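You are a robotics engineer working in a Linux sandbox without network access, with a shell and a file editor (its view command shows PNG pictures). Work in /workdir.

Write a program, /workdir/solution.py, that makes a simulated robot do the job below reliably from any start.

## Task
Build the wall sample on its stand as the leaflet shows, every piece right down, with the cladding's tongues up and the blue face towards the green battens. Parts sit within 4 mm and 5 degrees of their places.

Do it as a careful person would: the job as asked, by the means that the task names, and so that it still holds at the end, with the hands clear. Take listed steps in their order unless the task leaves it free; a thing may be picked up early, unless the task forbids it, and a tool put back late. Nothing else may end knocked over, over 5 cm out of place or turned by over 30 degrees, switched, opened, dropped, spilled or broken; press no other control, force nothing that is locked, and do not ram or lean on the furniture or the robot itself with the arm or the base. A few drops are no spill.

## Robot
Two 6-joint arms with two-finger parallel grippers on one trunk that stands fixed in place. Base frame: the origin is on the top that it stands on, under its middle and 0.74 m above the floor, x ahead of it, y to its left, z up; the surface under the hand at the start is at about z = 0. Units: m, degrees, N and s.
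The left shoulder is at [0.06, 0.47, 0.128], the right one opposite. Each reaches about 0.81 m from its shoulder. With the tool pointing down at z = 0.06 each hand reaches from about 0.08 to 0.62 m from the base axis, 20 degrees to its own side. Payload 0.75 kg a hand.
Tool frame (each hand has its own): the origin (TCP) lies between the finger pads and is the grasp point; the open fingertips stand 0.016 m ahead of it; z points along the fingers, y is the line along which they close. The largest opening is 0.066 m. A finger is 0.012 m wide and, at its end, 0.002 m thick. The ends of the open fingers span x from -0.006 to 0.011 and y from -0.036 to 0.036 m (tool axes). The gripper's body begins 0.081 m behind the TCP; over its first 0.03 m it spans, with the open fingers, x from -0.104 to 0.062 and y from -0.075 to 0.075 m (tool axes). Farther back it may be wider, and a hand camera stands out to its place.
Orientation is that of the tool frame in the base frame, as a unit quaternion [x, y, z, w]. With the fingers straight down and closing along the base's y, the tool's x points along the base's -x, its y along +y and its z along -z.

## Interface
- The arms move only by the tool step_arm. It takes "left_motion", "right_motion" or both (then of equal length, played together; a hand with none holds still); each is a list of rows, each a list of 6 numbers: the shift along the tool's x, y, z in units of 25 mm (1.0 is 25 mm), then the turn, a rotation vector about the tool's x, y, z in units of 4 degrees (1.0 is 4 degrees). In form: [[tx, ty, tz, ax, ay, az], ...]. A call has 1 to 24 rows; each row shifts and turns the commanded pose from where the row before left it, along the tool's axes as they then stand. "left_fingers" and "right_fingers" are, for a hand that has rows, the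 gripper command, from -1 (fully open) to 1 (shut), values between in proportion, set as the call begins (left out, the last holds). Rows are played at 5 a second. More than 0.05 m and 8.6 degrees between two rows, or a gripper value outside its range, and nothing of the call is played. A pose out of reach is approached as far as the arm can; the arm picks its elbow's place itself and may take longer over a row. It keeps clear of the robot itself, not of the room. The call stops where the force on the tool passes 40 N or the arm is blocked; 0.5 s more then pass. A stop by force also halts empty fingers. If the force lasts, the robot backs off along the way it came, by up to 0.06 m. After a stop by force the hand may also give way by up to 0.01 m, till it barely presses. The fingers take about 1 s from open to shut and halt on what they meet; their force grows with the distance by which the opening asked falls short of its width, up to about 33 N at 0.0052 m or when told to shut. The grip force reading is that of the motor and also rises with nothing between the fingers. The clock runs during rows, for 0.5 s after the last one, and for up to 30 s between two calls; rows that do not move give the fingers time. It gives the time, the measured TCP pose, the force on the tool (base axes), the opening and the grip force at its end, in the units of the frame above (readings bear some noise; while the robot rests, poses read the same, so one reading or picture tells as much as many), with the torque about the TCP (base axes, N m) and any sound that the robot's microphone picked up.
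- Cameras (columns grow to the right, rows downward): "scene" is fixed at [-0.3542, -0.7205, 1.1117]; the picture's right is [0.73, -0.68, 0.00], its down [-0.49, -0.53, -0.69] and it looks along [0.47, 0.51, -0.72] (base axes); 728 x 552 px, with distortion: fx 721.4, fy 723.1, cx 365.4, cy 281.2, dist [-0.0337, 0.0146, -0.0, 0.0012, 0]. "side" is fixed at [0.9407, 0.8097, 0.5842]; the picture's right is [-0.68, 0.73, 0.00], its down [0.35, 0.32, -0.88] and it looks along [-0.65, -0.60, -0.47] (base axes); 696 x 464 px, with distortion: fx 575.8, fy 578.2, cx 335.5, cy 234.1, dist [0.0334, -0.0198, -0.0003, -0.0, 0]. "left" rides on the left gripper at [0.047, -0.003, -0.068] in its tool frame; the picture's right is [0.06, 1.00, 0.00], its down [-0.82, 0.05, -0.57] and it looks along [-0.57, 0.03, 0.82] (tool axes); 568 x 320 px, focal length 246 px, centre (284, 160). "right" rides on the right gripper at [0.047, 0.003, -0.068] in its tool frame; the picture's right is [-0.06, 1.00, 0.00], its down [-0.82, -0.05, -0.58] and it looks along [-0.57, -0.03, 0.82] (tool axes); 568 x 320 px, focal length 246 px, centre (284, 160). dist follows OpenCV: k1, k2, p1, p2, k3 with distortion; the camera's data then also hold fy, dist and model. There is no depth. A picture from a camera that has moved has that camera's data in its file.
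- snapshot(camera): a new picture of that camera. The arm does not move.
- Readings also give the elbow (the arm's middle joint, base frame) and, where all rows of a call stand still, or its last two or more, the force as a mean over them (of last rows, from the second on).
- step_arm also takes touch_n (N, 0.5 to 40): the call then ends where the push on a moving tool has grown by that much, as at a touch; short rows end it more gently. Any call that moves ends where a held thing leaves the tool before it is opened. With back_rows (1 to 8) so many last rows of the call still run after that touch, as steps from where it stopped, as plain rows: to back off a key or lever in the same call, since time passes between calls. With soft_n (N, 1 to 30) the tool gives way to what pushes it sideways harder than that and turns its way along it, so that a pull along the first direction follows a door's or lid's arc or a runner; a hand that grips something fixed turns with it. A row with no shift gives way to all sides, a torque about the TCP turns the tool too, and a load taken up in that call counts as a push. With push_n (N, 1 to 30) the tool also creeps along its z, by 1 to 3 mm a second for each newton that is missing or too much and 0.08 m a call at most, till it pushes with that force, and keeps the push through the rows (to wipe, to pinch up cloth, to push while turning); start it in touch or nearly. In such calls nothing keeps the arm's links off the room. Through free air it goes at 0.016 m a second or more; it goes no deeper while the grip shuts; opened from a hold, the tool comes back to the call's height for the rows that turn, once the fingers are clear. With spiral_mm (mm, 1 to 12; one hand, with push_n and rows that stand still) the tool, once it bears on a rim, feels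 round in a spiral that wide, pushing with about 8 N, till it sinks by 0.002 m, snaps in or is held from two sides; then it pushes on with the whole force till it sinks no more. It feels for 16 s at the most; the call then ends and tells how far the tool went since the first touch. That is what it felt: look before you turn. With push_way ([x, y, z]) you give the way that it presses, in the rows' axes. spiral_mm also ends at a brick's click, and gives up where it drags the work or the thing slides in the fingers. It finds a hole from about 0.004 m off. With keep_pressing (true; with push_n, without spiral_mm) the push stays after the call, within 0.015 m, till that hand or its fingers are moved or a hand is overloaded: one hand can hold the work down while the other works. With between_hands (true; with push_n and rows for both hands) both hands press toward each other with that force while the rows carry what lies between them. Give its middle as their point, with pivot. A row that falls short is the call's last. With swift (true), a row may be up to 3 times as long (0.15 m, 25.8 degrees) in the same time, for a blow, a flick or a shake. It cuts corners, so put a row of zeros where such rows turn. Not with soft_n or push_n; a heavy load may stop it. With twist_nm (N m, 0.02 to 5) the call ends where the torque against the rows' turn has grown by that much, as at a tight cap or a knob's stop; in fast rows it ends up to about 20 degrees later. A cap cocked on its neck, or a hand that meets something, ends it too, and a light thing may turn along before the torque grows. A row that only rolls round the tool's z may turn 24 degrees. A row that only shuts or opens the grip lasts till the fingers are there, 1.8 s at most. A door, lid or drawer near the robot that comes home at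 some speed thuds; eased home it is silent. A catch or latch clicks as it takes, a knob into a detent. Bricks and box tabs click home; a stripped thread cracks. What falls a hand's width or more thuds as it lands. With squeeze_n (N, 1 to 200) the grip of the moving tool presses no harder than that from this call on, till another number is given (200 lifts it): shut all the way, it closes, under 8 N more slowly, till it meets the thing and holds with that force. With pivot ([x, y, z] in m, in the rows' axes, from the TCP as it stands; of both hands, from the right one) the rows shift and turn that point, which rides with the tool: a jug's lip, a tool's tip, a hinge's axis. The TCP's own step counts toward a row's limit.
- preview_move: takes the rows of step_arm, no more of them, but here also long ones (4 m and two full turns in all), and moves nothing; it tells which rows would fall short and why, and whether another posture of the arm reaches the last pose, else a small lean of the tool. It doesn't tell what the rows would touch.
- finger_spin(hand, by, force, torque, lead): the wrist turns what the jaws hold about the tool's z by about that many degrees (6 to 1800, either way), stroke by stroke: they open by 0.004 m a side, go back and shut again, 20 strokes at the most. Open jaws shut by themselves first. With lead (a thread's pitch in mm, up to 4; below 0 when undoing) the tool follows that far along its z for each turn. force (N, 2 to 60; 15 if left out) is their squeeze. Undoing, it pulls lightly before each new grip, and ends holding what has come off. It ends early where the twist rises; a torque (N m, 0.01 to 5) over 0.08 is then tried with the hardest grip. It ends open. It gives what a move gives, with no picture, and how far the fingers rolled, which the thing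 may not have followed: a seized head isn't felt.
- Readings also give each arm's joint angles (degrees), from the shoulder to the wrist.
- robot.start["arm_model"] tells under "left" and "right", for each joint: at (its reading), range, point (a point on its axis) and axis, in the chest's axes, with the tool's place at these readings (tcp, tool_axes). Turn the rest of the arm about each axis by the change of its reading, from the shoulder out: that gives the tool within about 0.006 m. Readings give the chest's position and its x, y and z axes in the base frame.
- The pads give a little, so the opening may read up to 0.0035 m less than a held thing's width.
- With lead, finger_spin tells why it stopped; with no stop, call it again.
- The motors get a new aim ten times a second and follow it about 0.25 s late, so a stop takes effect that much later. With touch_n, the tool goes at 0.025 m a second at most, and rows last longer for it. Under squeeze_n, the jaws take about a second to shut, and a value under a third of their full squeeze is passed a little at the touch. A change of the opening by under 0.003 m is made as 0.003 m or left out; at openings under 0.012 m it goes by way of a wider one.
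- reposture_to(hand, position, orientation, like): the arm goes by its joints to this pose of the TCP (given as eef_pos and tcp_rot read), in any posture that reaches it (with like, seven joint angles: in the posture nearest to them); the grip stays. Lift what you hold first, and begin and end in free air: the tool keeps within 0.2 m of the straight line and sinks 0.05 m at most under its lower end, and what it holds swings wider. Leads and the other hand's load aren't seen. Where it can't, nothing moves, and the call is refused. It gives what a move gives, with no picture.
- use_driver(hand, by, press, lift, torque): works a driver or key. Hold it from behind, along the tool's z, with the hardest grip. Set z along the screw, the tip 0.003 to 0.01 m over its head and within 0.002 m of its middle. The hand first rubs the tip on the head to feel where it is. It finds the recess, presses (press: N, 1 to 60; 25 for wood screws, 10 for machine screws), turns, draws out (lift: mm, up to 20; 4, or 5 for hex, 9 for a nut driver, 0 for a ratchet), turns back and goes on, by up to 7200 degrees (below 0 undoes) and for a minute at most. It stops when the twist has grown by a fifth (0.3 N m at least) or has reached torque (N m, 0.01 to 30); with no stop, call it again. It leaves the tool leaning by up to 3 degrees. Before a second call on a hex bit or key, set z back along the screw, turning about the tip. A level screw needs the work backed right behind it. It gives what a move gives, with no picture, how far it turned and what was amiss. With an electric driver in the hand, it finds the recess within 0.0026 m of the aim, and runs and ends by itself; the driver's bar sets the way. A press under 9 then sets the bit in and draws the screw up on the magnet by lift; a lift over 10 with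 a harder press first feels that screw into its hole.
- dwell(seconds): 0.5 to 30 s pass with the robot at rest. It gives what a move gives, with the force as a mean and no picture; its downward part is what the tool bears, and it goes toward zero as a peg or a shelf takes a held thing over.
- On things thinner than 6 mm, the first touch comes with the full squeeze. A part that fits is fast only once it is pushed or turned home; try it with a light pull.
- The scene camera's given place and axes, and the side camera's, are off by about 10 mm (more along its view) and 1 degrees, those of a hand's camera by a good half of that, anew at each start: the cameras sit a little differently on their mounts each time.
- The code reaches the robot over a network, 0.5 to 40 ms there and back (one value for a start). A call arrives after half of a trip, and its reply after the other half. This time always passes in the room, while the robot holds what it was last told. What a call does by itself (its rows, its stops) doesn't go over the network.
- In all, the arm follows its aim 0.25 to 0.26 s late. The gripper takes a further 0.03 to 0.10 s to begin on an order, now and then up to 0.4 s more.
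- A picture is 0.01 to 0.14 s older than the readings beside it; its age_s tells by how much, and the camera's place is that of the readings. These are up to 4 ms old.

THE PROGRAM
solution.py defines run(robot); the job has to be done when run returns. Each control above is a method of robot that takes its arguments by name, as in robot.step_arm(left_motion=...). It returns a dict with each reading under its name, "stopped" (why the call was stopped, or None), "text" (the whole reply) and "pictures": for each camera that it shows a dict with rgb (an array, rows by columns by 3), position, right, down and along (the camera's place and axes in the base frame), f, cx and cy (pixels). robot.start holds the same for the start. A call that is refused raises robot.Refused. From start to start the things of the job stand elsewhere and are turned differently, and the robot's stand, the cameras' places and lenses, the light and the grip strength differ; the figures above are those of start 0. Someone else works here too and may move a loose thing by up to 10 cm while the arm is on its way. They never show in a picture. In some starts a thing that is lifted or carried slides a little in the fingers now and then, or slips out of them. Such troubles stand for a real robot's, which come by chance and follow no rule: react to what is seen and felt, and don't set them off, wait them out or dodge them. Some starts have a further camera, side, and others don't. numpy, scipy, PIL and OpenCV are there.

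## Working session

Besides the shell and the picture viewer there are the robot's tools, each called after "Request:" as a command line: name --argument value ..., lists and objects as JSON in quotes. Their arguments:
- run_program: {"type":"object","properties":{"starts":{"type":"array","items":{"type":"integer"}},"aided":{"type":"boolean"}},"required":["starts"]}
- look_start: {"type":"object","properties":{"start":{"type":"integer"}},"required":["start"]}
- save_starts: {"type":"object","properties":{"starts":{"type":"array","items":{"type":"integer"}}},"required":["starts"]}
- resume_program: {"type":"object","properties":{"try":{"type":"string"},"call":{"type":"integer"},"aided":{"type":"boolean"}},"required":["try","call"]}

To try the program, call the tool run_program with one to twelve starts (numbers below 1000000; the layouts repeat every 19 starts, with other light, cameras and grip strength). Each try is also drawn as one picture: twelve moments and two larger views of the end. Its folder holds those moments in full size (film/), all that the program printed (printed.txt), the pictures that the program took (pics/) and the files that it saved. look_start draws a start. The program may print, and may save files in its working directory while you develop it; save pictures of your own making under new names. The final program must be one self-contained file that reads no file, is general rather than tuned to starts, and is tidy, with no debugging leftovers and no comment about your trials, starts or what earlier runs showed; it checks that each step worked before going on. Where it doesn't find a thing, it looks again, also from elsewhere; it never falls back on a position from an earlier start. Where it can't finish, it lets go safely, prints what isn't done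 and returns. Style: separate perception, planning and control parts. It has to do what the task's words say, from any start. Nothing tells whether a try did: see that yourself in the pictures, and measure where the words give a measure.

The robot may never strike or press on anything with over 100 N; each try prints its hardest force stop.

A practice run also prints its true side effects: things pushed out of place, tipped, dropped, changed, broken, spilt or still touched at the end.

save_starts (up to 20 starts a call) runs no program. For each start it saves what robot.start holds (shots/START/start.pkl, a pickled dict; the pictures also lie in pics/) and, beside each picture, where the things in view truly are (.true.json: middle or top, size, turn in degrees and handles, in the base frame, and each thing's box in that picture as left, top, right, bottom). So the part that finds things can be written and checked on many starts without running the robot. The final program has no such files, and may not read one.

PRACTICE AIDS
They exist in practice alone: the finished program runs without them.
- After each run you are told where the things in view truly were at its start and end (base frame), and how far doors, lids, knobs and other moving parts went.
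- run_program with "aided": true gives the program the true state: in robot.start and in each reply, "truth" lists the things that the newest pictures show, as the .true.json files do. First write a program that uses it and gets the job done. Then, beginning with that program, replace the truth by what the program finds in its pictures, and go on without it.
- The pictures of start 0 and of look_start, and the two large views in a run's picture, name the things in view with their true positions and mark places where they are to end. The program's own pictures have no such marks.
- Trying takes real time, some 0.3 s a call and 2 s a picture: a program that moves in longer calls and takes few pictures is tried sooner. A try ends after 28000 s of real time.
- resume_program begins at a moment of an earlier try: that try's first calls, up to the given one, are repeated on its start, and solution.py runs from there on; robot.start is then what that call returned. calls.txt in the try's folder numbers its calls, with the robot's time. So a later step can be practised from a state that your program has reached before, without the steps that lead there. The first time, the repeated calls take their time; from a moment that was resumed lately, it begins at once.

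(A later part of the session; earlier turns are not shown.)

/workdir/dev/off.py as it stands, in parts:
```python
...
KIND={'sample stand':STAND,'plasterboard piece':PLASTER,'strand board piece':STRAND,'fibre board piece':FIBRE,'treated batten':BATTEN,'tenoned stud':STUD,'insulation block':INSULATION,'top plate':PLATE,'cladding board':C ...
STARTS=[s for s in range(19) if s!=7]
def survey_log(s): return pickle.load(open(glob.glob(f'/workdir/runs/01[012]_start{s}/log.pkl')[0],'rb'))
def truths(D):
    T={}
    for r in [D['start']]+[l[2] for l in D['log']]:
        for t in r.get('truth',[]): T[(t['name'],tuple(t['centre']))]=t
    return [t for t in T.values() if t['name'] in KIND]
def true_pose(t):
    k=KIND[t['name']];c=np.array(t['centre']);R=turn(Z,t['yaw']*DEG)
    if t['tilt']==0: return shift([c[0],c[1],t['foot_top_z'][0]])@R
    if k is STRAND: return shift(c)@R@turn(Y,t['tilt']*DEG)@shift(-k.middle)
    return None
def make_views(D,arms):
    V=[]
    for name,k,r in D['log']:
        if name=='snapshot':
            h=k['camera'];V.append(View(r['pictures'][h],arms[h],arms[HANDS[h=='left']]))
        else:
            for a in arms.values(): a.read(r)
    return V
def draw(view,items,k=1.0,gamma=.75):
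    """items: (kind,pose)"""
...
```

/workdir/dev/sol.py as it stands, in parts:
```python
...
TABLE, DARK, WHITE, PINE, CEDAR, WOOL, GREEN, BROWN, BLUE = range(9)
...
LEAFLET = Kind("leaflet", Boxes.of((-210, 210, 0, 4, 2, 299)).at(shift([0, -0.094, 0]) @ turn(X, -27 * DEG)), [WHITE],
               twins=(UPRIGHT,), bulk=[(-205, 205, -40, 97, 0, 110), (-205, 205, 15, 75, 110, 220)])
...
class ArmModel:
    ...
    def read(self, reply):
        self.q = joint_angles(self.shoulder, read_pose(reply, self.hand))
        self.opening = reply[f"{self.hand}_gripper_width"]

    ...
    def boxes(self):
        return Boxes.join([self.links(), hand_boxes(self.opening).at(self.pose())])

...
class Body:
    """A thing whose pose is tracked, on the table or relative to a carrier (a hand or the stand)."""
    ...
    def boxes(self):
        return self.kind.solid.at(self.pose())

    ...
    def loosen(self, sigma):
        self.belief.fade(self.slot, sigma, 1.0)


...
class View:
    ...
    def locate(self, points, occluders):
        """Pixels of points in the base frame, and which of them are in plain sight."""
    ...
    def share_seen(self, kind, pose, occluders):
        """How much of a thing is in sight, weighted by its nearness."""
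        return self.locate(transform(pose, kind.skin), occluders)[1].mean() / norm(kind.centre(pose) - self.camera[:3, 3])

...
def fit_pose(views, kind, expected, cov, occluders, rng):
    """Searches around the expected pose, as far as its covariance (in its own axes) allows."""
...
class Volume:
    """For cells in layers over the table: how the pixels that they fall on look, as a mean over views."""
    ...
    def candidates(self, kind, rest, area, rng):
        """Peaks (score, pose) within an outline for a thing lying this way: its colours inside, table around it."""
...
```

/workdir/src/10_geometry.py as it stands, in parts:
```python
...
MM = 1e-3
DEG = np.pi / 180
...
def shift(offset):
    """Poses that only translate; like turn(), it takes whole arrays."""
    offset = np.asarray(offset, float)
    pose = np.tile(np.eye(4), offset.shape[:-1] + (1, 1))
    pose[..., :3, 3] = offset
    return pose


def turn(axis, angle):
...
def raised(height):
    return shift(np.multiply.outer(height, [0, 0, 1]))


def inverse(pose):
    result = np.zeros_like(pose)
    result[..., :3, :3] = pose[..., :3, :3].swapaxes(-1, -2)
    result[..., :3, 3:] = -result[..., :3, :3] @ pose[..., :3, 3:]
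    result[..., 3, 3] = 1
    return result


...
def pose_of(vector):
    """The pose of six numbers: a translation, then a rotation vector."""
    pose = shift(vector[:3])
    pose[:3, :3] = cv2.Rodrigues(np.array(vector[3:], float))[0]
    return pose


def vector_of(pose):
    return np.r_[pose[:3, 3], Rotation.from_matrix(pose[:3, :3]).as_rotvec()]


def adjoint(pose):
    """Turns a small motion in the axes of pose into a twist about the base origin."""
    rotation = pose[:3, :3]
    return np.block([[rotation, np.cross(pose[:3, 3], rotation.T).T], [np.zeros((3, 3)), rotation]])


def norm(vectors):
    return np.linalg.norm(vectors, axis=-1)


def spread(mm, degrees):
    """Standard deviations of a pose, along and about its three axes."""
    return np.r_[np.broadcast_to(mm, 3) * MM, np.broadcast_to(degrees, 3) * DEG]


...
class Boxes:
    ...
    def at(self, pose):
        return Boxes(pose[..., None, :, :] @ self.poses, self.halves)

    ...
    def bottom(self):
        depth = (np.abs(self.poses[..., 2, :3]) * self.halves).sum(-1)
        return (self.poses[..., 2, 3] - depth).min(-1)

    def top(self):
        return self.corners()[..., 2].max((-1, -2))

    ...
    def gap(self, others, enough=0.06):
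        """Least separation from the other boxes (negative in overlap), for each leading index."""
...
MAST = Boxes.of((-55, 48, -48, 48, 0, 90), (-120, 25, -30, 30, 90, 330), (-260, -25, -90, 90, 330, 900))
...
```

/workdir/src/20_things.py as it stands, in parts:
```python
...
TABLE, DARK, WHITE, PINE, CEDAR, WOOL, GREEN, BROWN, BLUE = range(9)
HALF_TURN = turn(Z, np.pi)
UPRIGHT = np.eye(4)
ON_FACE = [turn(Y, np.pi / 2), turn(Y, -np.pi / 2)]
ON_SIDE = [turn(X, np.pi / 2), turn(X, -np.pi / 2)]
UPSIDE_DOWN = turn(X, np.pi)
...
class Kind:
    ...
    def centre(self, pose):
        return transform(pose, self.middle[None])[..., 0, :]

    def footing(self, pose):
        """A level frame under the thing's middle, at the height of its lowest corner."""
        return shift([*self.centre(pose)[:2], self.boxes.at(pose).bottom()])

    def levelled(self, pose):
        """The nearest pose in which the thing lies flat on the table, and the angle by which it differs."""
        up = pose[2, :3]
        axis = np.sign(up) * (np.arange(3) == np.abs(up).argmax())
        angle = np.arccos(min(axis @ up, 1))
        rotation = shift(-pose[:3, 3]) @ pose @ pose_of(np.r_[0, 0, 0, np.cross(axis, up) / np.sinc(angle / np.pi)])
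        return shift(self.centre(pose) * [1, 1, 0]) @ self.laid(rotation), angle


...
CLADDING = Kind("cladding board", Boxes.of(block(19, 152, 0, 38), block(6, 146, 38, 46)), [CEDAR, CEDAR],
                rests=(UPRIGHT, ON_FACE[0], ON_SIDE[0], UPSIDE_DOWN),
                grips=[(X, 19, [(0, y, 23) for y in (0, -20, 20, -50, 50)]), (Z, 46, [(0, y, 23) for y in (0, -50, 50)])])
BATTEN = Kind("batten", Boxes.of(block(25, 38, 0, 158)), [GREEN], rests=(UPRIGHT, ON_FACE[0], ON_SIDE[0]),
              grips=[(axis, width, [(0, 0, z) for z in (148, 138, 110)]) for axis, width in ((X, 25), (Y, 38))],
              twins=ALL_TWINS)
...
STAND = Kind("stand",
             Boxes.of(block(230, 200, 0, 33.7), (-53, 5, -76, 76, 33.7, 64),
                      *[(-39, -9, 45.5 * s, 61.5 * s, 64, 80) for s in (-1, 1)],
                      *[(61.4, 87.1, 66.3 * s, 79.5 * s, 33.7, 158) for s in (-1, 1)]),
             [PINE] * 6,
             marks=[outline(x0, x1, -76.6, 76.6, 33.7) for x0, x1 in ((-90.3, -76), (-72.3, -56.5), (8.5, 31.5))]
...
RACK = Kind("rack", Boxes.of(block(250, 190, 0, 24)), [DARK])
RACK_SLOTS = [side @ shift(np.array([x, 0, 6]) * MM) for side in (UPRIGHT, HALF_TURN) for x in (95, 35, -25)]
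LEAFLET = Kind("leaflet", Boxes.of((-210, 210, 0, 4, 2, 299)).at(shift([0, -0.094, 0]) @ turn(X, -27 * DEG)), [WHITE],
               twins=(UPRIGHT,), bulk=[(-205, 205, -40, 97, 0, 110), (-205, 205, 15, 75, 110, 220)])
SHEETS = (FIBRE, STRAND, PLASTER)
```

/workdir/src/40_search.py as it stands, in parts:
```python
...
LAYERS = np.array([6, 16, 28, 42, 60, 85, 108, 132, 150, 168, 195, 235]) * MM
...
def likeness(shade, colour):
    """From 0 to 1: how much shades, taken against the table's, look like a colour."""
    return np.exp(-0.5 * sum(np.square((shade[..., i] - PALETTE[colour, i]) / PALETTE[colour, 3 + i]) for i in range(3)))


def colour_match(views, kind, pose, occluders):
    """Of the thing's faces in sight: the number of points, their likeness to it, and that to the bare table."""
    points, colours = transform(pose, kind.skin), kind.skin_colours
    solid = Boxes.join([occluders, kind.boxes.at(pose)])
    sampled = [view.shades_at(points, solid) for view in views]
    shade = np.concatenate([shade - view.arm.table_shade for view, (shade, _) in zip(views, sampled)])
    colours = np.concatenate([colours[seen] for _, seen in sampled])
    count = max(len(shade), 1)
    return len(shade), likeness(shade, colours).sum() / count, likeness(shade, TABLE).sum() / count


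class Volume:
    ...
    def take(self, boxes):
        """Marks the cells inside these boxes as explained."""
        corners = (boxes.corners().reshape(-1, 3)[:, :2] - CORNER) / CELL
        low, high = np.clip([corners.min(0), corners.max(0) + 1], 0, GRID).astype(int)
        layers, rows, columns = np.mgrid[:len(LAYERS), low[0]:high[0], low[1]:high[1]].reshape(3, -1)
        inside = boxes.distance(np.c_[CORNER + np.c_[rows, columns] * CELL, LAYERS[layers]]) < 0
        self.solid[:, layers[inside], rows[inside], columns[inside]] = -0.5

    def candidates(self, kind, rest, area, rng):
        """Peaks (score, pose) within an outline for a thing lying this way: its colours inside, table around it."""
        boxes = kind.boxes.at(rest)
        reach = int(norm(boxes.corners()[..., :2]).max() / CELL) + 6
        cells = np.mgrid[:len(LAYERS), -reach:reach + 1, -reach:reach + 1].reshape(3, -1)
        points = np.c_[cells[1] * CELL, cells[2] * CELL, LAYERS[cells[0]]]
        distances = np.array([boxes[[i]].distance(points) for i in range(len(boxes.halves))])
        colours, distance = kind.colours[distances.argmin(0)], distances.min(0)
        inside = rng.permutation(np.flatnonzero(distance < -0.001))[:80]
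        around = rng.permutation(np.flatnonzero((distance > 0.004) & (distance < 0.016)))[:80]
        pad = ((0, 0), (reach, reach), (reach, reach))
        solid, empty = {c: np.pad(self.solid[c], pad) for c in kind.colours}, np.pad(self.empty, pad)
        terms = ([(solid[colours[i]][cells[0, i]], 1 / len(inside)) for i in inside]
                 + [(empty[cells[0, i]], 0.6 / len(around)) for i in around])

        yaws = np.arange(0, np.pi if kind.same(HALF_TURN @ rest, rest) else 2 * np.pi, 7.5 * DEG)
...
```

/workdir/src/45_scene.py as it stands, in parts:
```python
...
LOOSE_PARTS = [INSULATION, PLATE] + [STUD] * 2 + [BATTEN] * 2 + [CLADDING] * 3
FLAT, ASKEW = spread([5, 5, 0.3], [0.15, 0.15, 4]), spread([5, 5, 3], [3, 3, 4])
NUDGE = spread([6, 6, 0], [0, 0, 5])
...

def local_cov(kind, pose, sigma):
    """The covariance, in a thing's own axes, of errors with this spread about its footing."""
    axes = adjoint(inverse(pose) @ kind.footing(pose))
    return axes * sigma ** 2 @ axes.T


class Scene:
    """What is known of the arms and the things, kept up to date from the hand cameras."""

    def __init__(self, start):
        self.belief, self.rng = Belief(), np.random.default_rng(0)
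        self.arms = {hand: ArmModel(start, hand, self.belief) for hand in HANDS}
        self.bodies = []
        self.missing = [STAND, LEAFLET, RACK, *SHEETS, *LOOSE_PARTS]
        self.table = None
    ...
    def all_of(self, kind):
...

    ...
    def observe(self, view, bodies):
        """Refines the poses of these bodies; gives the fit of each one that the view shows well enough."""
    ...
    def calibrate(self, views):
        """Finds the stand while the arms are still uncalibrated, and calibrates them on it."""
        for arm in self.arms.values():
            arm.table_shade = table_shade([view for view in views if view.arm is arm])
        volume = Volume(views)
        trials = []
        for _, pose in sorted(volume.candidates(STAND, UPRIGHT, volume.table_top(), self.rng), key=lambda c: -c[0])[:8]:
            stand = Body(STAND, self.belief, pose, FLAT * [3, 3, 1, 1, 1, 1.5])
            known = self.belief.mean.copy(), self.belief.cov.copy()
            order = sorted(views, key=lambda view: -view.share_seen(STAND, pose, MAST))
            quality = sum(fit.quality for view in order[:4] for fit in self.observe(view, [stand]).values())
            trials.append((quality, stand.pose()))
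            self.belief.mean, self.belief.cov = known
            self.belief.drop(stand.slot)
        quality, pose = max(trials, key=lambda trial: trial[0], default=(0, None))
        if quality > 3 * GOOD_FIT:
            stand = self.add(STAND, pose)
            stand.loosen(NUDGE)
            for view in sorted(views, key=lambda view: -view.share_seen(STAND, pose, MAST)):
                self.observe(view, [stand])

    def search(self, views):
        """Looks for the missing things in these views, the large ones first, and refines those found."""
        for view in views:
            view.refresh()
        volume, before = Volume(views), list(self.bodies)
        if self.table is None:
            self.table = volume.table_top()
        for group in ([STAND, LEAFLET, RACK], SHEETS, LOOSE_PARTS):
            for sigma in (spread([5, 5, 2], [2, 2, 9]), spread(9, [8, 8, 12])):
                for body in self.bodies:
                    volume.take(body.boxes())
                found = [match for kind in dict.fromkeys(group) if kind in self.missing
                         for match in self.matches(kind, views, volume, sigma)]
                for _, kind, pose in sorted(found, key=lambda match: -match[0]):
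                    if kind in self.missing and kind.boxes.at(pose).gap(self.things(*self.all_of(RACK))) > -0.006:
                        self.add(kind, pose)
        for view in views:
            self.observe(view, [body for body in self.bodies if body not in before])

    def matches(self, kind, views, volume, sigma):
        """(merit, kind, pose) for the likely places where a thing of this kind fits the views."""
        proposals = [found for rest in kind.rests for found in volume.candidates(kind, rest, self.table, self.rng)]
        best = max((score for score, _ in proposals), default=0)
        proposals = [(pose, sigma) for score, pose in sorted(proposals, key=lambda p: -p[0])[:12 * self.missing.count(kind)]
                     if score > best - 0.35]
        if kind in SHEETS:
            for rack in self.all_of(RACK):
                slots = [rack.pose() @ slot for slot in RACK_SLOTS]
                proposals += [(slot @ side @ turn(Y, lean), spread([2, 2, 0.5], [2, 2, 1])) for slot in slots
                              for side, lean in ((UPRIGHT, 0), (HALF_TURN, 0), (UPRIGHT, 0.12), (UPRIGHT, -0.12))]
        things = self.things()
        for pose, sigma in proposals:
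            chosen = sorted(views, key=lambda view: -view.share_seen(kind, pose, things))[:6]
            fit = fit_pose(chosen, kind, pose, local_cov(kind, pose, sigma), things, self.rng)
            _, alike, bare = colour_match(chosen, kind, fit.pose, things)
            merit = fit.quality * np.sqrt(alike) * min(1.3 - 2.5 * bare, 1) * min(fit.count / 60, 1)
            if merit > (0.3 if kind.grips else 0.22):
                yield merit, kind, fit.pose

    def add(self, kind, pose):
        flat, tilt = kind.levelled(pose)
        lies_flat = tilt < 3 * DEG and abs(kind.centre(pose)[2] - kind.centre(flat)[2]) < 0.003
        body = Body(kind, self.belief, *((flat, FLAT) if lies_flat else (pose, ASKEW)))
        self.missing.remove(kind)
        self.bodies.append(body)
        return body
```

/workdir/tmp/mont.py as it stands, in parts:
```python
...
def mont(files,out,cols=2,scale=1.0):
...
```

```bash
cd /workdir && python3 - <<'E'
p='/workdir/src/20_things.py';s=open(p).read()
s=s.replace("rests=(UPRIGHT, ON_FACE[0], ON_SIDE[0], UPSIDE_DOWN),","rests=(UPRIGHT, ON_FACE[0], ON_SIDE[0]),")
open(p,'w').write(s)
p='/workdir/src/40_search.py';s=open(p).read()
s=s.replace('''their likeness to it, and that to the bare table."""''','''their likeness to it, and the share of bare table."""''')
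s=s.replace('''    count = max(len(shade), 1)
    return len(shade), likeness(shade, colours).sum() / count, likeness(shade, TABLE).sum() / count
''','''    alike, count = likeness(shade, colours), max(len(shade), 1)
    return len(shade), alike.sum() / count, np.maximum(likeness(shade, TABLE) - alike, 0).sum() / count
''')
s=s.replace("        boxes = kind.boxes.at(rest)\n","        boxes = kind.solid.at(rest)\n")
s=s.replace("colours, distance = kind.colours[distances.argmin(0)]","colours, distance = kind.colours.take(distances.argmin(0), mode=\"clip\")")
open(p,'w').write(s)
p='/workdir/src/45_scene.py';s=open(p).read()
s=s.replace("self.add(kind, pose)\n        for view","self.add(kind, *self.settled(kind, pose, views))\n        for view")
s=s.replace("stand = self.add(STAND, pose)\n            stand.loosen(NUDGE)","stand = self.add(STAND, pose, FLAT)")
s=s.replace('''        things = self.things()
        for pose, sigma in proposals:
            chosen = sorted(views, key=lambda view: -view.share_seen(kind, pose, things))[:6]
            fit = fit_pose(chosen, kind, pose, local_cov(kind, pose, sigma), things, self.rng)
            _, alike, bare = colour_match(chosen, kind, fit.pose, things)
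''','''        for pose, sigma in proposals:
            chosen = self.best_views(views, kind, pose)
            fit = self.fit(chosen, kind, pose, sigma)
            _, alike, bare = colour_match(chosen, kind, fit.pose, self.things())
''')
s=s.replace("min(1.3 - 2.5 * bare, 1)","min(1.2 - 2.5 * bare, 1)").replace("(0.3 if kind.grips else 0.22)","(0.3 if kind.grips else 0.18)")
i=s.index("    def add(self, kind, pose):")
s=s[:i]+'''    def best_views(self, views, kind, pose):
        things = self.things()
        return sorted(views, key=lambda view: -view.share_seen(kind, pose, things))[:6]

    def fit(self, views, kind, pose, sigma):
        axes = adjoint(inverse(pose) @ kind.footing(pose))
        return fit_pose(views, kind, pose, axes * sigma ** 2 @ axes.T, self.things(), self.rng)

    def settled(self, kind, pose, views):
        """The pose and its spread: flat on the table, unless the views clearly show otherwise."""
        views = self.best_views(views, kind, pose)
        free = self.fit(views, kind, pose, ASKEW if kind.grips else FLAT * [5, 5, 1, 1, 1, 1])
        flat = self.fit(views, kind, kind.levelled(free.pose)[0], FLAT)
        if kind.grips and (free.quality > flat.quality + 0.04 or kind.boxes.at(flat.pose).gap(self.things()) < -0.004):
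            return free.pose, ASKEW
        return kind.levelled(flat.pose)[0], FLAT

    def add(self, kind, pose, sigma):
        self.missing.remove(kind)
        self.bodies.append(Body(kind, self.belief, pose, sigma))
        return self.bodies[-1]


'''
i=s.index("def local_cov");j=s.index("class Scene")
s=s[:i]+s[j:]
open(p,'w').write(s)
E
cat > tmp/s2.py <<'E'
import sys;sys.path[:0]=['/workdir/dev','/workdir/tmp']
from off import *
def work(s):
    D=survey_log(s);t0=time.time();S=Scene(D['start']);V=make_views(D,S.arms);log=[]
    m0=S.matches
    def m(*a):
        for x in m0(*a): log.append(x);yield x
    S.matches=m
    S.calibrate(V);t1=time.time();S.search(V);out=f'{s} {time.time()-t0:.0f}s miss {[k.name for k in S.missing]} '
    T=truths(D);st=[t for t in T if t['name']=='sample stand'][0];C=S.all_of(STAND)[0].pose()@inverse(true_pose(st))
    for b in S.bodies:
        p=inverse(C)@b.pose();cc=b.kind.centre(p)
        good=max([x for x,k,q in log if k is b.kind and norm(k.centre(q)-b.kind.centre(b.pose()))<.03]+[0])
        if b.kind is RACK: out+=f'rack {good:.2f}, ';continue
        t=min([t for t in T if KIND[t['name']] is b.kind],key=lambda t:norm(cc[:2]-np.array(t['centre'][:2])));q=true_pose(t)
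        e=min([vector_of(inverse(q@shift(b.kind.middle))@p@tw@shift(b.kind.middle)) for tw in b.kind.twins],key=norm) if q is not None else None
        if e is None: out+=f'{b.kind.name[:4]} lying z {b.boxes().bottom()/MM:.0f} {b.boxes().top()/MM:.0f}, '
        elif norm(e[:3])>4*MM or norm(e[3:])>2.5*DEG or good<.38: out+=f"{b.kind.name[:4]} {good:.2f} {(e/spread(1,1)).round().astype(int)}, "
    del S.matches
    for v in V: v.image=None
    pickle.dump(S,open(f'/workdir/tmp/scene{s}.pkl','wb'))
    return out
if __name__=='__main__':
    from multiprocessing import Pool
    for o in Pool(2).imap(work,list(map(int,sys.argv[1:])) or STARTS,1): print(o,flush=True)
E
python3 tmp/s2.py 2>&1 | cut -c1-330
```

```text
0 52s miss [] stan 0.00 [0 0 0 0 0 0], rack 0.28, batt lying z -0 25, 
1 53s miss [] stan 0.00 [0 0 0 0 0 0], leaf 0.37 [-3  1  0  0  0  1], rack 0.36, batt 0.61 [ 3 -5  0  0  0  0], batt lying z -0 38, 
2 48s miss [] stan 0.00 [0 0 0 0 0 0], rack 0.30, 
3 46s miss [] stan 0.00 [0 0 0 0 0 0], rack 0.26, leaf 0.00 [-8 -2  1  0  0  1], batt lying z -9 44, 
4 60s miss [] stan 0.00 [0 0 0 0 0 0], rack 0.30, clad 0.48 [-7  0  0  0  0  0], 
5 56s miss [] stan 0.00 [0 0 0 0 0 0], rack 0.21, leaf 0.22 [-103   -2    0    0    0    0], stra 0.38 [11  3  8 -1  5 -1], fibr 0.38 [0 1 1 0 0 0], plas 0.34 [ 0  2  1  0  1 -1], 
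6 51s miss [] stan 0.00 [0 0 0 0 0 0], leaf 0.19 [ 0 -1  1  0  0  0], rack 0.24, 
8 48s miss [] stan 0.00 [0 0 0 0 0 0], leaf 0.36 [ 2  1 -1  0  0  0], rack 0.35, batt lying z -0 25, clad 0.50 [-2 -1 -2  2  4  0], 
9 58s miss [] stan 0.00 [0 0 0 0 0 0], rack 0.30, leaf 0.28 [-2  0 -1  0  0  0], 
10 58s miss [] stan 0.00 [0 0 0 0 0 0], leaf 0.34 [ 1  0 -2  0  0 -1], rack 0.30, 
11 51s miss ['stud'] stan 0.00 [0 0 0 0 0 0], rack 0.34, leaf 0.23 [85 -2  1  0  0  0], 
12 50s miss [] stan 0.00 [0 0 0 0 0 0], leaf 0.33 [ 2 -1  1  0  0 -1], rack 0.31, 
13 26s miss [] stan 0.00 [0 0 0 0 0 0], rack 0.36, batt 0.62 [ 2  3 -1  0  0 -1], stud lying z 0 58, 
14 27s miss [] stan 0.00 [0 0 0 0 0 0], rack 0.34, leaf 0.28 [ 0  1 -1  0  0  0], clad 0.48 [-1  1  0  1  3  0], 
15 23s miss [] stan 0.00 [0 0 0 0 0 0], leaf 0.00 [ 0 -2  0 -1  0  0], rack 0.23, 
16 22s miss [] stan 0.00 [0 0 0 0 0 0], rack 0.32, leaf 0.30 [-1  0 -1  0  0  1], 
17 23s miss [] stan 0.00 [0 0 0 0 0 0], leaf 0.33 [-2  0  0  0  0  0], rack 0.28, 
18 23s miss [] stan 0.00 [0 0 0 0 0 0], rack 0.32, 
```

```bash
cd /workdir && cat > tmp/s4.py <<'E'
import sys;sys.path[:0]=['/workdir/dev','/workdir/tmp']
from off import *
def load(s):
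    S=pickle.load(open(f'/workdir/tmp/scene{s}.pkl','rb'));K={k.name:k for k in (*KIND.values(),RACK)}
    for b in S.bodies: b.kind=K[b.kind.name]
    S.missing=[K[k.name] for k in S.missing]
    return S
if __name__=='__main__':
  ims=[]
  for s in (5,11):
    D=survey_log(s);S=load(s);V=make_views(D,S.arms);vol=Volume(V)
    t=[t for t in truths(D) if t['name']=='leaflet'][0];print(t)
    for c,p in vol.candidates(LEAFLET,LEAFLET.rests[0],S.table,S.rng): print(round(c,2),vector_of(p)[[0,1,2,5]]/[MM,MM,MM,DEG])
    ims+=[((np.vstack([np.hstack([vol.solid[WHITE,l][100:][::-1,::-1]*.5+.5,1-vol.empty[l][100:][::-1,::-1]]) for l in (1,6,10)]).clip(0,1))[...,None]*[255,255,255]).astype(np.uint8)]
    ims+=[draw(v,[(b.kind,b.pose()) for b in S.bodies]) for v in [V[i] for i in ((3,9,12) if s==5 else (24,25,27))]]
  mont(ims,'tmp/a.png',2)
E
python3 tmp/s4.py
```

```text
{'name': 'leaflet', 'centre': [0.612, 0.161, 0.133], 'size': [0.42, 0.193, 0.265], 'yaw': -104.0, 'tilt': 0, 'foot_top_z': [0.0, 0.265]}
0.73 [ 556.    200.      0.03 -105.  ]
0.67 [576.   176.     0.03 -82.5 ]
0.66 [624.   140.     0.03  90.  ]
0.64 [624.   160.     0.03  67.5 ]
0.63 [600.   164.     0.03 -82.5 ]
0.62 [ 600.    164.      0.03 -120.  ]
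0.59 [644.   116.     0.03  45.  ]
0.57 [648.   136.     0.03 112.5 ]
0.57 [632.   164.     0.03 -60.  ]
0.56 [ 608.    116.      0.03 -142.5 ]
0.59 [596.    28.     0.03  22.5 ]
0.54 [588.    48.     0.03  45.  ]
0.52 [608.    52.     0.03  67.5 ]
0.51 [596.     4.     0.03   0.  ]
0.47 [616.    52.     0.03 -45.  ]
0.59 [588.    56.     0.03  37.5 ]
0.54 [612.    76.     0.03  67.5 ]
0.53 [596.    32.     0.03  15.  ]
0.53 [588.    80.     0.03  90.  ]
0.51 [ 564.     80.      0.03 -150.  ]
0.51 [564.    80.     0.03 -82.5 ]
0.49 [608.    68.     0.03 -37.5 ]
0.47 [ 564.     80.      0.03 -105.  ]
{'name': 'leaflet', 'centre': [0.644, 0.039, 0.133], 'size': [0.42, 0.193, 0.265], 'yaw': -95.0, 'tilt': 0, 'foot_top_z': [0.0, 0.265]}
0.73 [576.    48.     0.03 -97.5 ]
0.66 [592.    52.     0.03 -75.  ]
0.72 [636.    36.     0.03  75.  ]
0.66 [616.    48.     0.03 -82.5 ]
0.66 [656.    40.     0.03  97.5 ]
0.65 [ 612.     32.      0.03 -105.  ]
0.62 [628.   -56.     0.03  90.  ]
0.54 [632.   -32.     0.03 -75.  ]
0.51 [652.   -80.     0.03  67.5 ]
0.59 [672.   -60.     0.03  75.  ]
0.59 [648.   -48.     0.03  97.5 ]
0.5 [696.   -36.     0.03 120.  ]
0.49 [676.   -36.     0.03  52.5 ]
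0.48 [648.   -36.     0.03 -82.5 ]
```

View /workdir/tmp/a.png

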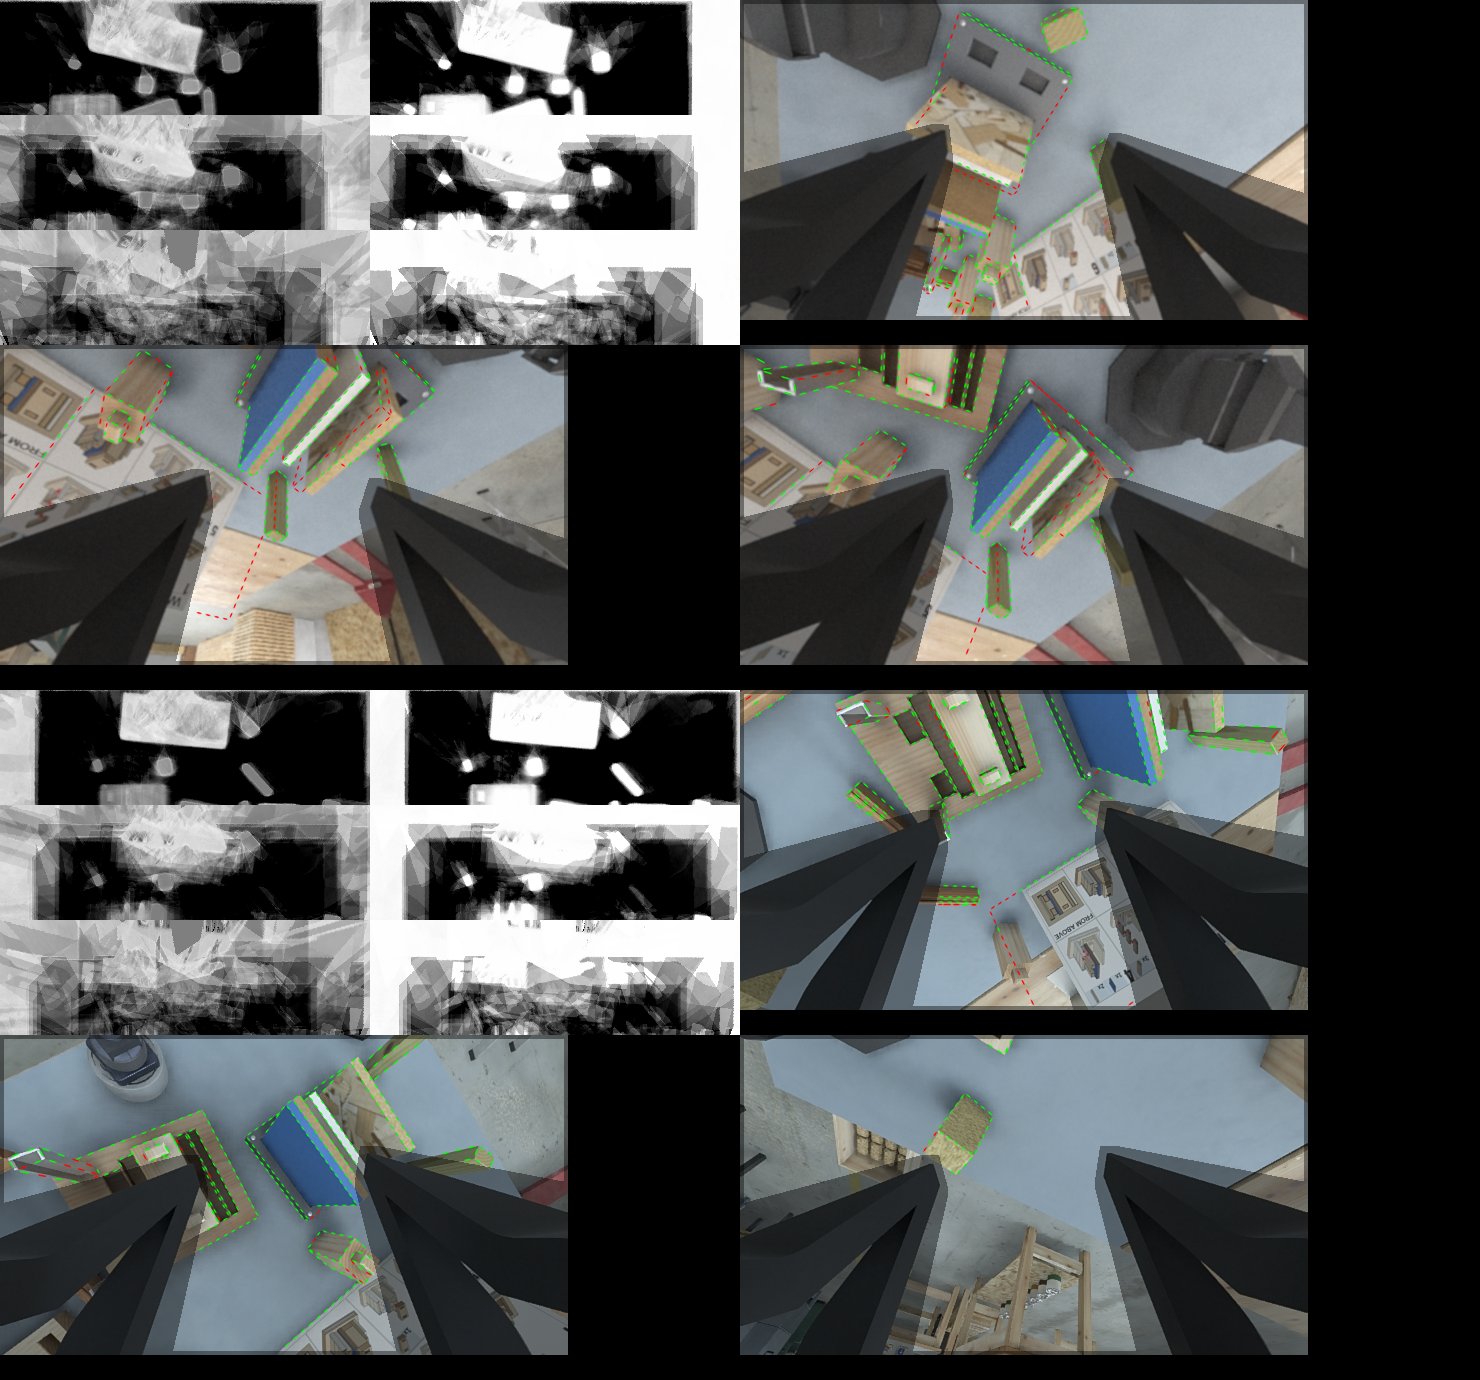

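```bash
cd /workdir && python3 - <<'E'
p='/workdir/src/20_things.py';s=open(p).read()
s=s.replace("bulk=[(-205, 205, -40, 97, 0, 110), (-205, 205, 15, 75, 110, 220)])","bulk=[(-208, 208, z / 2 - 86, 97 - z / 6, z - 30, z) for z in range(30, 241, 30)])")
s=s.replace("RACK_SLOTS = [side @ shift(np.array([x, 0, 6]) * MM)","RACK_FLOOR = 6 * MM\nRACK_SLOTS = [side @ shift([x * MM, 0, RACK_FLOOR])")
open(p,'w').write(s)
p='/workdir/src/45_scene.py';s=open(p).read()
i=s.index("        for pose, sigma in proposals:");j=s.index("    def add(self, kind")
s=s[:i]+'''        for pose, sigma in proposals:
            merit, pose = self.fit(self.best_views(views, kind, pose), kind, pose, sigma)
            if merit > (0.3 if kind.grips else 0.17):
                yield merit, kind, pose

    def best_views(self, views, kind, pose):
        things = self.things()
        return sorted(views, key=lambda view: -view.share_seen(kind, pose, things))[:6]

    def fit(self, views, kind, pose, sigma):
        """The pose near this one that fits the edges best, with its merit by edges and colours."""
        axes, things = adjoint(inverse(pose) @ kind.footing(pose)), self.things()
        fit = fit_pose(views, kind, pose, axes * sigma ** 2 @ axes.T, things, self.rng)
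        _, alike, bare = colour_match(views, kind, fit.pose, things)
        return fit.quality * np.sqrt(alike) * min(1.2 - 2.5 * bare, 1) * min(fit.count / 60, 1), fit.pose

    def settled(self, kind, pose, views):
        """The pose and its spread: flat on the table, unless the views show it leaning or lying on something."""
        views, things = self.best_views(views, kind, pose), self.things()
        merit, flat = self.fit(views, kind, kind.levelled(pose)[0], FLAT)
        choices = [(merit + 0.04 * (kind.boxes.at(flat).gap(things) > -0.004), kind.levelled(flat)[0], FLAT)]
        if kind.grips:
            bottom = kind.boxes.at(pose).bottom()
            for ground, sigma in ((0, LEANING), (RACK_FLOOR, LEANING), (max(bottom, RACK_FLOOR), ASKEW)):
                merit, found = self.fit(views, kind, raised(ground - bottom) @ pose, sigma)
                if kind.boxes.at(found).bottom() > -0.004:
                    choices.append((merit - 0.03 * (sigma is ASKEW), found, sigma))
        return max(choices, key=lambda choice: choice[0])[1:]

'''+s[j:]
s=s.replace("FLAT, ASKEW = spread([5, 5, 0.3], [0.15, 0.15, 4]), spread([5, 5, 3], [3, 3, 4])","FLAT, LEANING, ASKEW = spread([4, 4, 0.3], [0.15, 0.15, 4]), spread([4, 4, 0.8], [2, 2, 4]), spread(4, 4)")
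s=s.replace("(UPRIGHT, 0.12), (UPRIGHT, -0.12)","(UPRIGHT, 0.13), (UPRIGHT, -0.13)").replace("spread([2, 2, 0.5], [2, 2, 1])","spread([2, 2, 0.5], [1, 1, 1])")
open(p,'w').write(s)
E
sed -i "s/or good<.38:/or 0<good<.33:/" tmp/s2.py; python3 tmp/s2.py 2>&1 | cut -c1-330
```

```text
0 24s miss [] rack 0.27, batt lying z -0 25, 
1 24s miss [] rack 0.34, leaf 0.29 [-3  1  0  0  0  1], batt 0.61 [ 3 -4  0  0  0  0], batt lying z -0 38, 
2 24s miss [] rack 0.31, leaf 0.30 [ 0  0 -1  0  0  0], 
3 23s miss [] leaf 0.31 [-25  -2   1   0   0   7], rack 0.26, batt lying z -9 58, 
4 24s miss [] rack 0.30, 
5 24s miss [] rack 0.21, 
6 23s miss [] rack 0.24, 
8 24s miss [] rack 0.34, leaf 0.26 [ 1  1 -2  0  0  0], batt lying z -0 25, 
9 24s miss [] rack 0.30, 
10 25s miss [] rack 0.30, 
11 22s miss [] leaf 0.37 [-4 -2  0  0  0  0], rack 0.34, 
12 26s miss [] rack 0.33, 
13 24s miss [] rack 0.35, leaf 0.21 [ 1  0  0  0  0 -1], batt 0.62 [ 2  3 -1  0  0 -1], stud lying z 0 58, 
14 26s miss [] rack 0.26, leaf 0.23 [-86  27   0   0   0 165], clad 0.47 [-1  1  1  0  3  0], 
15 26s miss [] leaf 0.34 [-13   0  -1   0   0   4], rack 0.19, plas 0.46 [-3 -1  0  0  3  0], 
16 26s miss [] rack 0.32, 
17 25s miss [] rack 0.28, 
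18 25s miss [] leaf 0.33 [ 1  1 -1  0  0  0], rack 0.32, 
```

```bash
cd /workdir && python3 - <<'E'
p='/workdir/src/45_scene.py';s=open(p).read()
i=s.index("        for group in ([STAND");j=s.index("    def best_views")
s=s[:i]+'''        for group in ([STAND, LEAFLET, RACK], SHEETS, LOOSE_PARTS):
            for thorough in (False, True):
                for body in self.bodies:
                    volume.take(body.boxes())
                found = [(*self.fit(self.best_views(views, kind, pose), kind, pose, sigma), handicap, kind)
                         for kind in dict.fromkeys(group) if kind in self.missing
                         for pose, sigma, handicap in self.proposals(kind, volume, thorough)]
                for merit, pose, _, kind in sorted(found, key=lambda match: match[2] - match[0]):
                    needed = 0.15 if not kind.grips else 0.3 if thorough else 0.42
                    clear = kind.boxes.at(pose).gap(self.things(*self.all_of(RACK))) > -0.006
                    if kind in self.missing and merit > needed and clear:
                        self.add(kind, *self.settled(kind, pose, views))
        for view in views:
            self.observe(view, [body for body in self.bodies if body not in before])

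    def proposals(self, kind, volume, thorough):
        """(pose, spread, handicap) for the likely places of a thing; a thorough search has it propped up as well."""
        peaks = [peak for rest in kind.rests for peak in volume.candidates(kind, rest, self.table, self.rng)]
        if kind is LEAFLET:
            peaks = [(score, pose) for score, pose in peaks if pose[:2, 1] @ pose[:2, 3] > 0]
        peaks.sort(key=lambda peak: -peak[0])
        yaw = np.clip(0.6 / norm(kind.boxes.halves[0]), 2.5, 9)
        for score, pose in peaks[:12 * self.missing.count(kind)]:
            handicap = 0 if kind.grips else peaks[0][0] - score
            if score > peaks[0][0] - 0.35:
                yield pose, spread([5, 5, 2], [2, 2, yaw]) if kind.grips else spread([7, 7, 1], [0.3, 0.3, yaw]), handicap
                if thorough and kind.grips:
                    yield from ((propped, spread(7, [5, 5, 8]), 0.02) for propped in kind.propped(pose))
        if kind in SHEETS:
            for slot in (rack.pose() @ slot for rack in self.all_of(RACK) for slot in RACK_SLOTS):
                for stance in (UPRIGHT, HALF_TURN, turn(Y, 0.13), turn(Y, -0.13)):
                    yield slot @ stance, spread([2, 2, 0.5], 1), 0

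'''+s[j:]
open(p,'w').write(s)
p='/workdir/src/20_things.py';s=open(p).read()
s=s.replace('''    def levelled(self''','''    def propped(self, pose):
        """Poses of a lying thing with one end or both on something low."""
        across = np.cross([0, 0, 1], pose[:3, self.boxes.halves[0].argmax()])
        for angle, lift in ((12, 0), (-12, 0), (25, 0), (-25, 0), (0, 30)) if norm(across) > 0.9 else ((0, 20),):
            tipped = shift(self.centre(pose)) @ pose_of(np.r_[0, 0, 0, across * angle * DEG]) @ shift(-self.centre(pose)) @ pose
            yield raised(lift * MM - self.boxes.at(tipped).bottom()) @ tipped

    def levelled(self''')
open(p,'w').write(s)
E
python3 - <<'E'
p='/workdir/tmp/s2.py';s=open(p).read()
s=s.replace('''    m0=S.matches
    def m(*a):
        for x in m0(*a): log.append(x);yield x
    S.matches=m
''','''    m0=S.fit
    def m(v,k,*a):
        r=m0(v,k,*a);log.append((r[0],k,r[1]));return r
    S.fit=m
''').replace("del S.matches","del S.fit").replace("0<good<.33","0<good<.33 and b.kind.grips")
open(p,'w').write(s)
E
python3 tmp/s2.py 2>&1 | cut -c1-330
```

```text
0 25s miss [] rack 0.27, batt lying z -0 25, 
1 23s miss [] rack 0.36, batt 0.61 [ 3 -4  0  0  0  0], batt lying z -0 38, 
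2 25s miss [] rack 0.32, 
3 25s miss [] leaf 0.34 [-8 -2  1  0  0  1], rack 0.26, batt lying z -0 55, 
4 29s miss [] rack 0.32, 
5 36s miss [] rack 0.21, 
6 22s miss [] rack 0.26, 
8 22s miss [] rack 0.35, batt lying z -0 25, 
9 22s miss [] rack 0.34, 
10 26s miss [] rack 0.30, 
11 23s miss [] leaf 0.45 [-5 -2  0  0  0  0], rack 0.34, 
12 29s miss [] rack 0.33, 
13 22s miss [] rack 0.37, batt 0.62 [ 2  3 -1  0  0 -1], stud lying z 0 58, 
14 25s miss [] rack 0.34, clad 0.48 [-1  1  0  1  3  0], 
15 23s miss ['leaflet'] rack 0.23, plas 0.48 [-3 -1  0  0  3  0], 
16 29s miss [] rack 0.32, leaf 0.18 [21 42 -1  0  0  5], 
17 23s miss [] rack 0.28, 
18 23s miss [] rack 0.32, 
```

```bash
cd /workdir && cat > tmp/s5.py <<'E'
from s4 import *
for s in (15,16,3):
    D=survey_log(s);S=load(s);V=make_views(D,S.arms);vol=Volume(V);S.bodies=S.all_of(STAND);S.missing=[LEAFLET];vol.take(S.bodies[0].boxes())
    t=[t for t in truths(D) if t['name']=='leaflet'][0];print(t['centre'],t['yaw'],S.table[:,0,0].max())
    for p,sg,h in S.proposals(LEAFLET,vol,False):
        m,q=S.fit(S.best_views(V,LEAFLET,p),LEAFLET,p,sg);print(round(h,2),vector_of(p)[[0,1,5]]/[MM,MM,DEG],round(m,2),vector_of(q)[[0,1,5]]/[MM,MM,DEG])
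E
python3 tmp/s5.py
```

```text
[0.623, 0.246, 0.133] -78.0 0.756
0.0 [596. 240. -75.] 0.4 [624.92 243.98 -77.27]
0.09 [612.  232.  -97.5] 0.07 [606.61 232.55 -97.04]
0.19 [ 608.  384. -120.] 0.06 [ 606.36  383.54 -118.65]
0.28 [ 632.   404.  -142.5] 0.07 [ 629.36  403.89 -141.04]
0.28 [632.  360.  -97.5] 0.11 [622.6  356.69 -93.98]
[0.651, -0.159, 0.133] -91.0 0.756
0.0 [ 596.  -164.   -97.5] 0.05 [ 600.62 -156.66  -99.59]
0.02 [ 608.  -164.   -97.5] 0.07 [ 619.75 -166.59  -97.77]
0.04 [ 656. -176.  -75.] 0.12 [ 658.07 -179.31  -76.11]
0.05 [ 616. -140.  -75.] 0.09 [ 615.69 -129.71  -71.6 ]
0.05 [ 636. -176. -120.] 0.04 [ 640.39 -172.85 -117.96]
0.07 [ 616. -168. -120.] 0.03 [ 613.53 -162.91 -119.51]
0.09 [ 600.  -164.   -52.5] 0.08 [ 609.89 -164.39  -53.06]
0.21 [ 664.     0.  -157.5] 0.06 [ 657.44   -5.83 -157.07]
0.25 [ 648.  -24. -135.] 0.08 [ 645.92  -24.96 -138.09]
0.26 [668. -24. 180.] 0.02 [ 675.95  -28.52 -179.15]
0.33 [ 672.   -24.  -112.5] 0.06 [ 675.58  -22.55 -113.68]
[0.618, 0.052, 0.133] -88.0 0.756
0.0 [632.  52. -60.] 0.1 [635.15  60.05 -59.33]
0.0 [600.   84.  -97.5] 0.18 [624.57  84.53 -94.07]
0.0 [628.  84. -60.] 0.11 [624.7   72.56 -59.11]
0.01 [624.  80. -60.] 0.11 [622.36  76.   -58.57]
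0.01 [600.  32. -75.] 0.11 [606.66  32.52 -74.06]
0.01 [604.   84.  -97.5] 0.14 [613.    85.24 -96.62]
0.02 [624.   36.  -52.5] 0.07 [614.08  45.7  -51.99]
0.03 [616.   60.  -82.5] 0.33 [617.86  56.11 -87.5 ]
0.04 [604.   40.  -97.5] 0.22 [614.95  35.5  -93.18]
0.05 [ 612.   72. -105.] 0.1 [ 612.97   74.74 -101.6 ]
0.09 [644.   48.  -37.5] 0.07 [652.38  47.63 -39.98]
0.09 [644.   96.  -37.5] 0.09 [644.81 107.04 -37.5 ]
```

```bash
cd /workdir && python3 - <<'E'
p='/workdir/src/40_search.py';s=open(p).read()
s=s.replace("        cells = np.mgrid[:len(LAYERS), -reach","        layers, count = (len(LAYERS), 80) if kind.grips else (3, 160)  # large things show best near the table\n        cells = np.mgrid[:layers, -reach").replace("[:80]","[:count]")
open(p,'w').write(s)
E
python3 tmp/s2.py 2>&1 | cut -c1-330
```

```text
0 29s miss [] rack 0.27, batt lying z -0 25, 
1 27s miss [] rack 0.36, batt 0.61 [ 3 -4  0  0  0  0], batt lying z -0 38, 
2 24s miss [] rack 0.32, 
3 25s miss [] rack 0.26, leaf 0.32 [10 -2  2  0  0  0], batt lying z 1 74, 
4 31s miss ['batten'] rack 0.31, 
5 42s miss [] rack 0.21, 
6 23s miss [] rack 0.26, 
8 25s miss [] rack 0.35, batt lying z -0 25, 
9 24s miss [] rack 0.34, 
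10 30s miss [] rack 0.30, 
11 25s miss [] leaf 0.45 [-4 -2  0  0  0  0], rack 0.34, 
12 33s miss [] rack 0.31, 
13 25s miss [] rack 0.36, batt 0.62 [ 2  3 -1  0  0 -1], stud lying z 0 58, 
14 26s miss [] rack 0.33, clad 0.47 [-1  1  0  1  3  0], 
15 28s miss [] rack 0.23, plas 0.48 [-3 -1  0  0  4  0], 
16 30s miss [] rack 0.32, 
17 23s miss [] rack 0.28, 
18 22s miss [] rack 0.33, 
```

```bash
cd /workdir && python3 - <<'E'
p='/workdir/src/20_things.py';s=open(p).read()
s=s.replace("LEAFLET = Kind","RACK_POCKETS = [shift([x * MM, y * MM, RACK_FLOOR]) @ turn(Z, yaw) for x in (-90, 90) for y in (-45, 45) for yaw in (0, np.pi / 2)]\nLEAFLET = Kind")
open(p,'w').write(s)
p='/workdir/src/45_scene.py';s=open(p).read()
i=s.index("        if kind in SHEETS:\n            for slot in");j=s.index("    def best_views")
s=s[:i]+'''        stances = (UPRIGHT, HALF_TURN, turn(Y, 0.13), turn(Y, -0.13))
        places = [slot @ stance for slot in RACK_SLOTS for stance in stances] if kind in SHEETS else RACK_POCKETS if kind is BATTEN else []
        for rack in self.all_of(RACK):
            yield from ((rack.pose() @ place, spread([2, 2, 0.5], 1), 0) for place in places)

'''+s[j:]
open(p,'w').write(s)
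E
cat > tmp/s6.py <<'E'
from s4 import *
ims=[]
for s in (3,4):
    D=survey_log(s);S=load(s);V=make_views(D,S.arms);c=[np.array(t['centre']) for t in truths(D) if t['name']=='treated batten' and t['centre'][2] not in (0.079,)][0];print([t for t in truths(D) if t['name']=='treated batten'],inverse(S.all_of(RACK)[0].pose())@np.r_[c,1])
    n=0
    for v in V:
        px,seen=v.locate(c[None],MAST)
        if seen[0] and n<8 and norm(v.camera[:3,3]-c)<.6:
            im=draw(v,[(b.kind,b.pose()) for b in S.bodies],2.5);u=(px[0]*2.5).astype(int);im=np.pad(im,((170,170),(170,170),(0,0)));ims.append(im[u[1]:u[1]+340,u[0]:u[0]+340]);n+=1
mont(ims,'tmp/a.png',5)
E
python3 tmp/s6.py
```

```text
[{'name': 'treated batten', 'centre': [0.338, 0.477, 0.028], 'size': [0.025, 0.038, 0.158], 'yaw': 90.0, 'tilt': 79, 'foot_top_z': [0.0, 0.055]}, {'name': 'treated batten', 'centre': [0.476, 0.257, 0.079], 'size': [0.025, 0.038, 0.158], 'yaw': 22.0, 'tilt': 0, 'foot_top_z': [0.0, 0.158]}] [ 0.17 -0.05  0.03  1.  ]
[{'name': 'treated batten', 'centre': [0.24, 0.295, 0.085], 'size': [0.025, 0.038, 0.158], 'yaw': -90.0, 'tilt': 0, 'foot_top_z': [0.006, 0.164]}, {'name': 'treated batten', 'centre': [0.508, 0.227, 0.079], 'size': [0.025, 0.038, 0.158], 'yaw': 56.0, 'tilt': 0, 'foot_top_z': [0.0, 0.158]}] [0.09 0.04 0.09 1.  ]
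```

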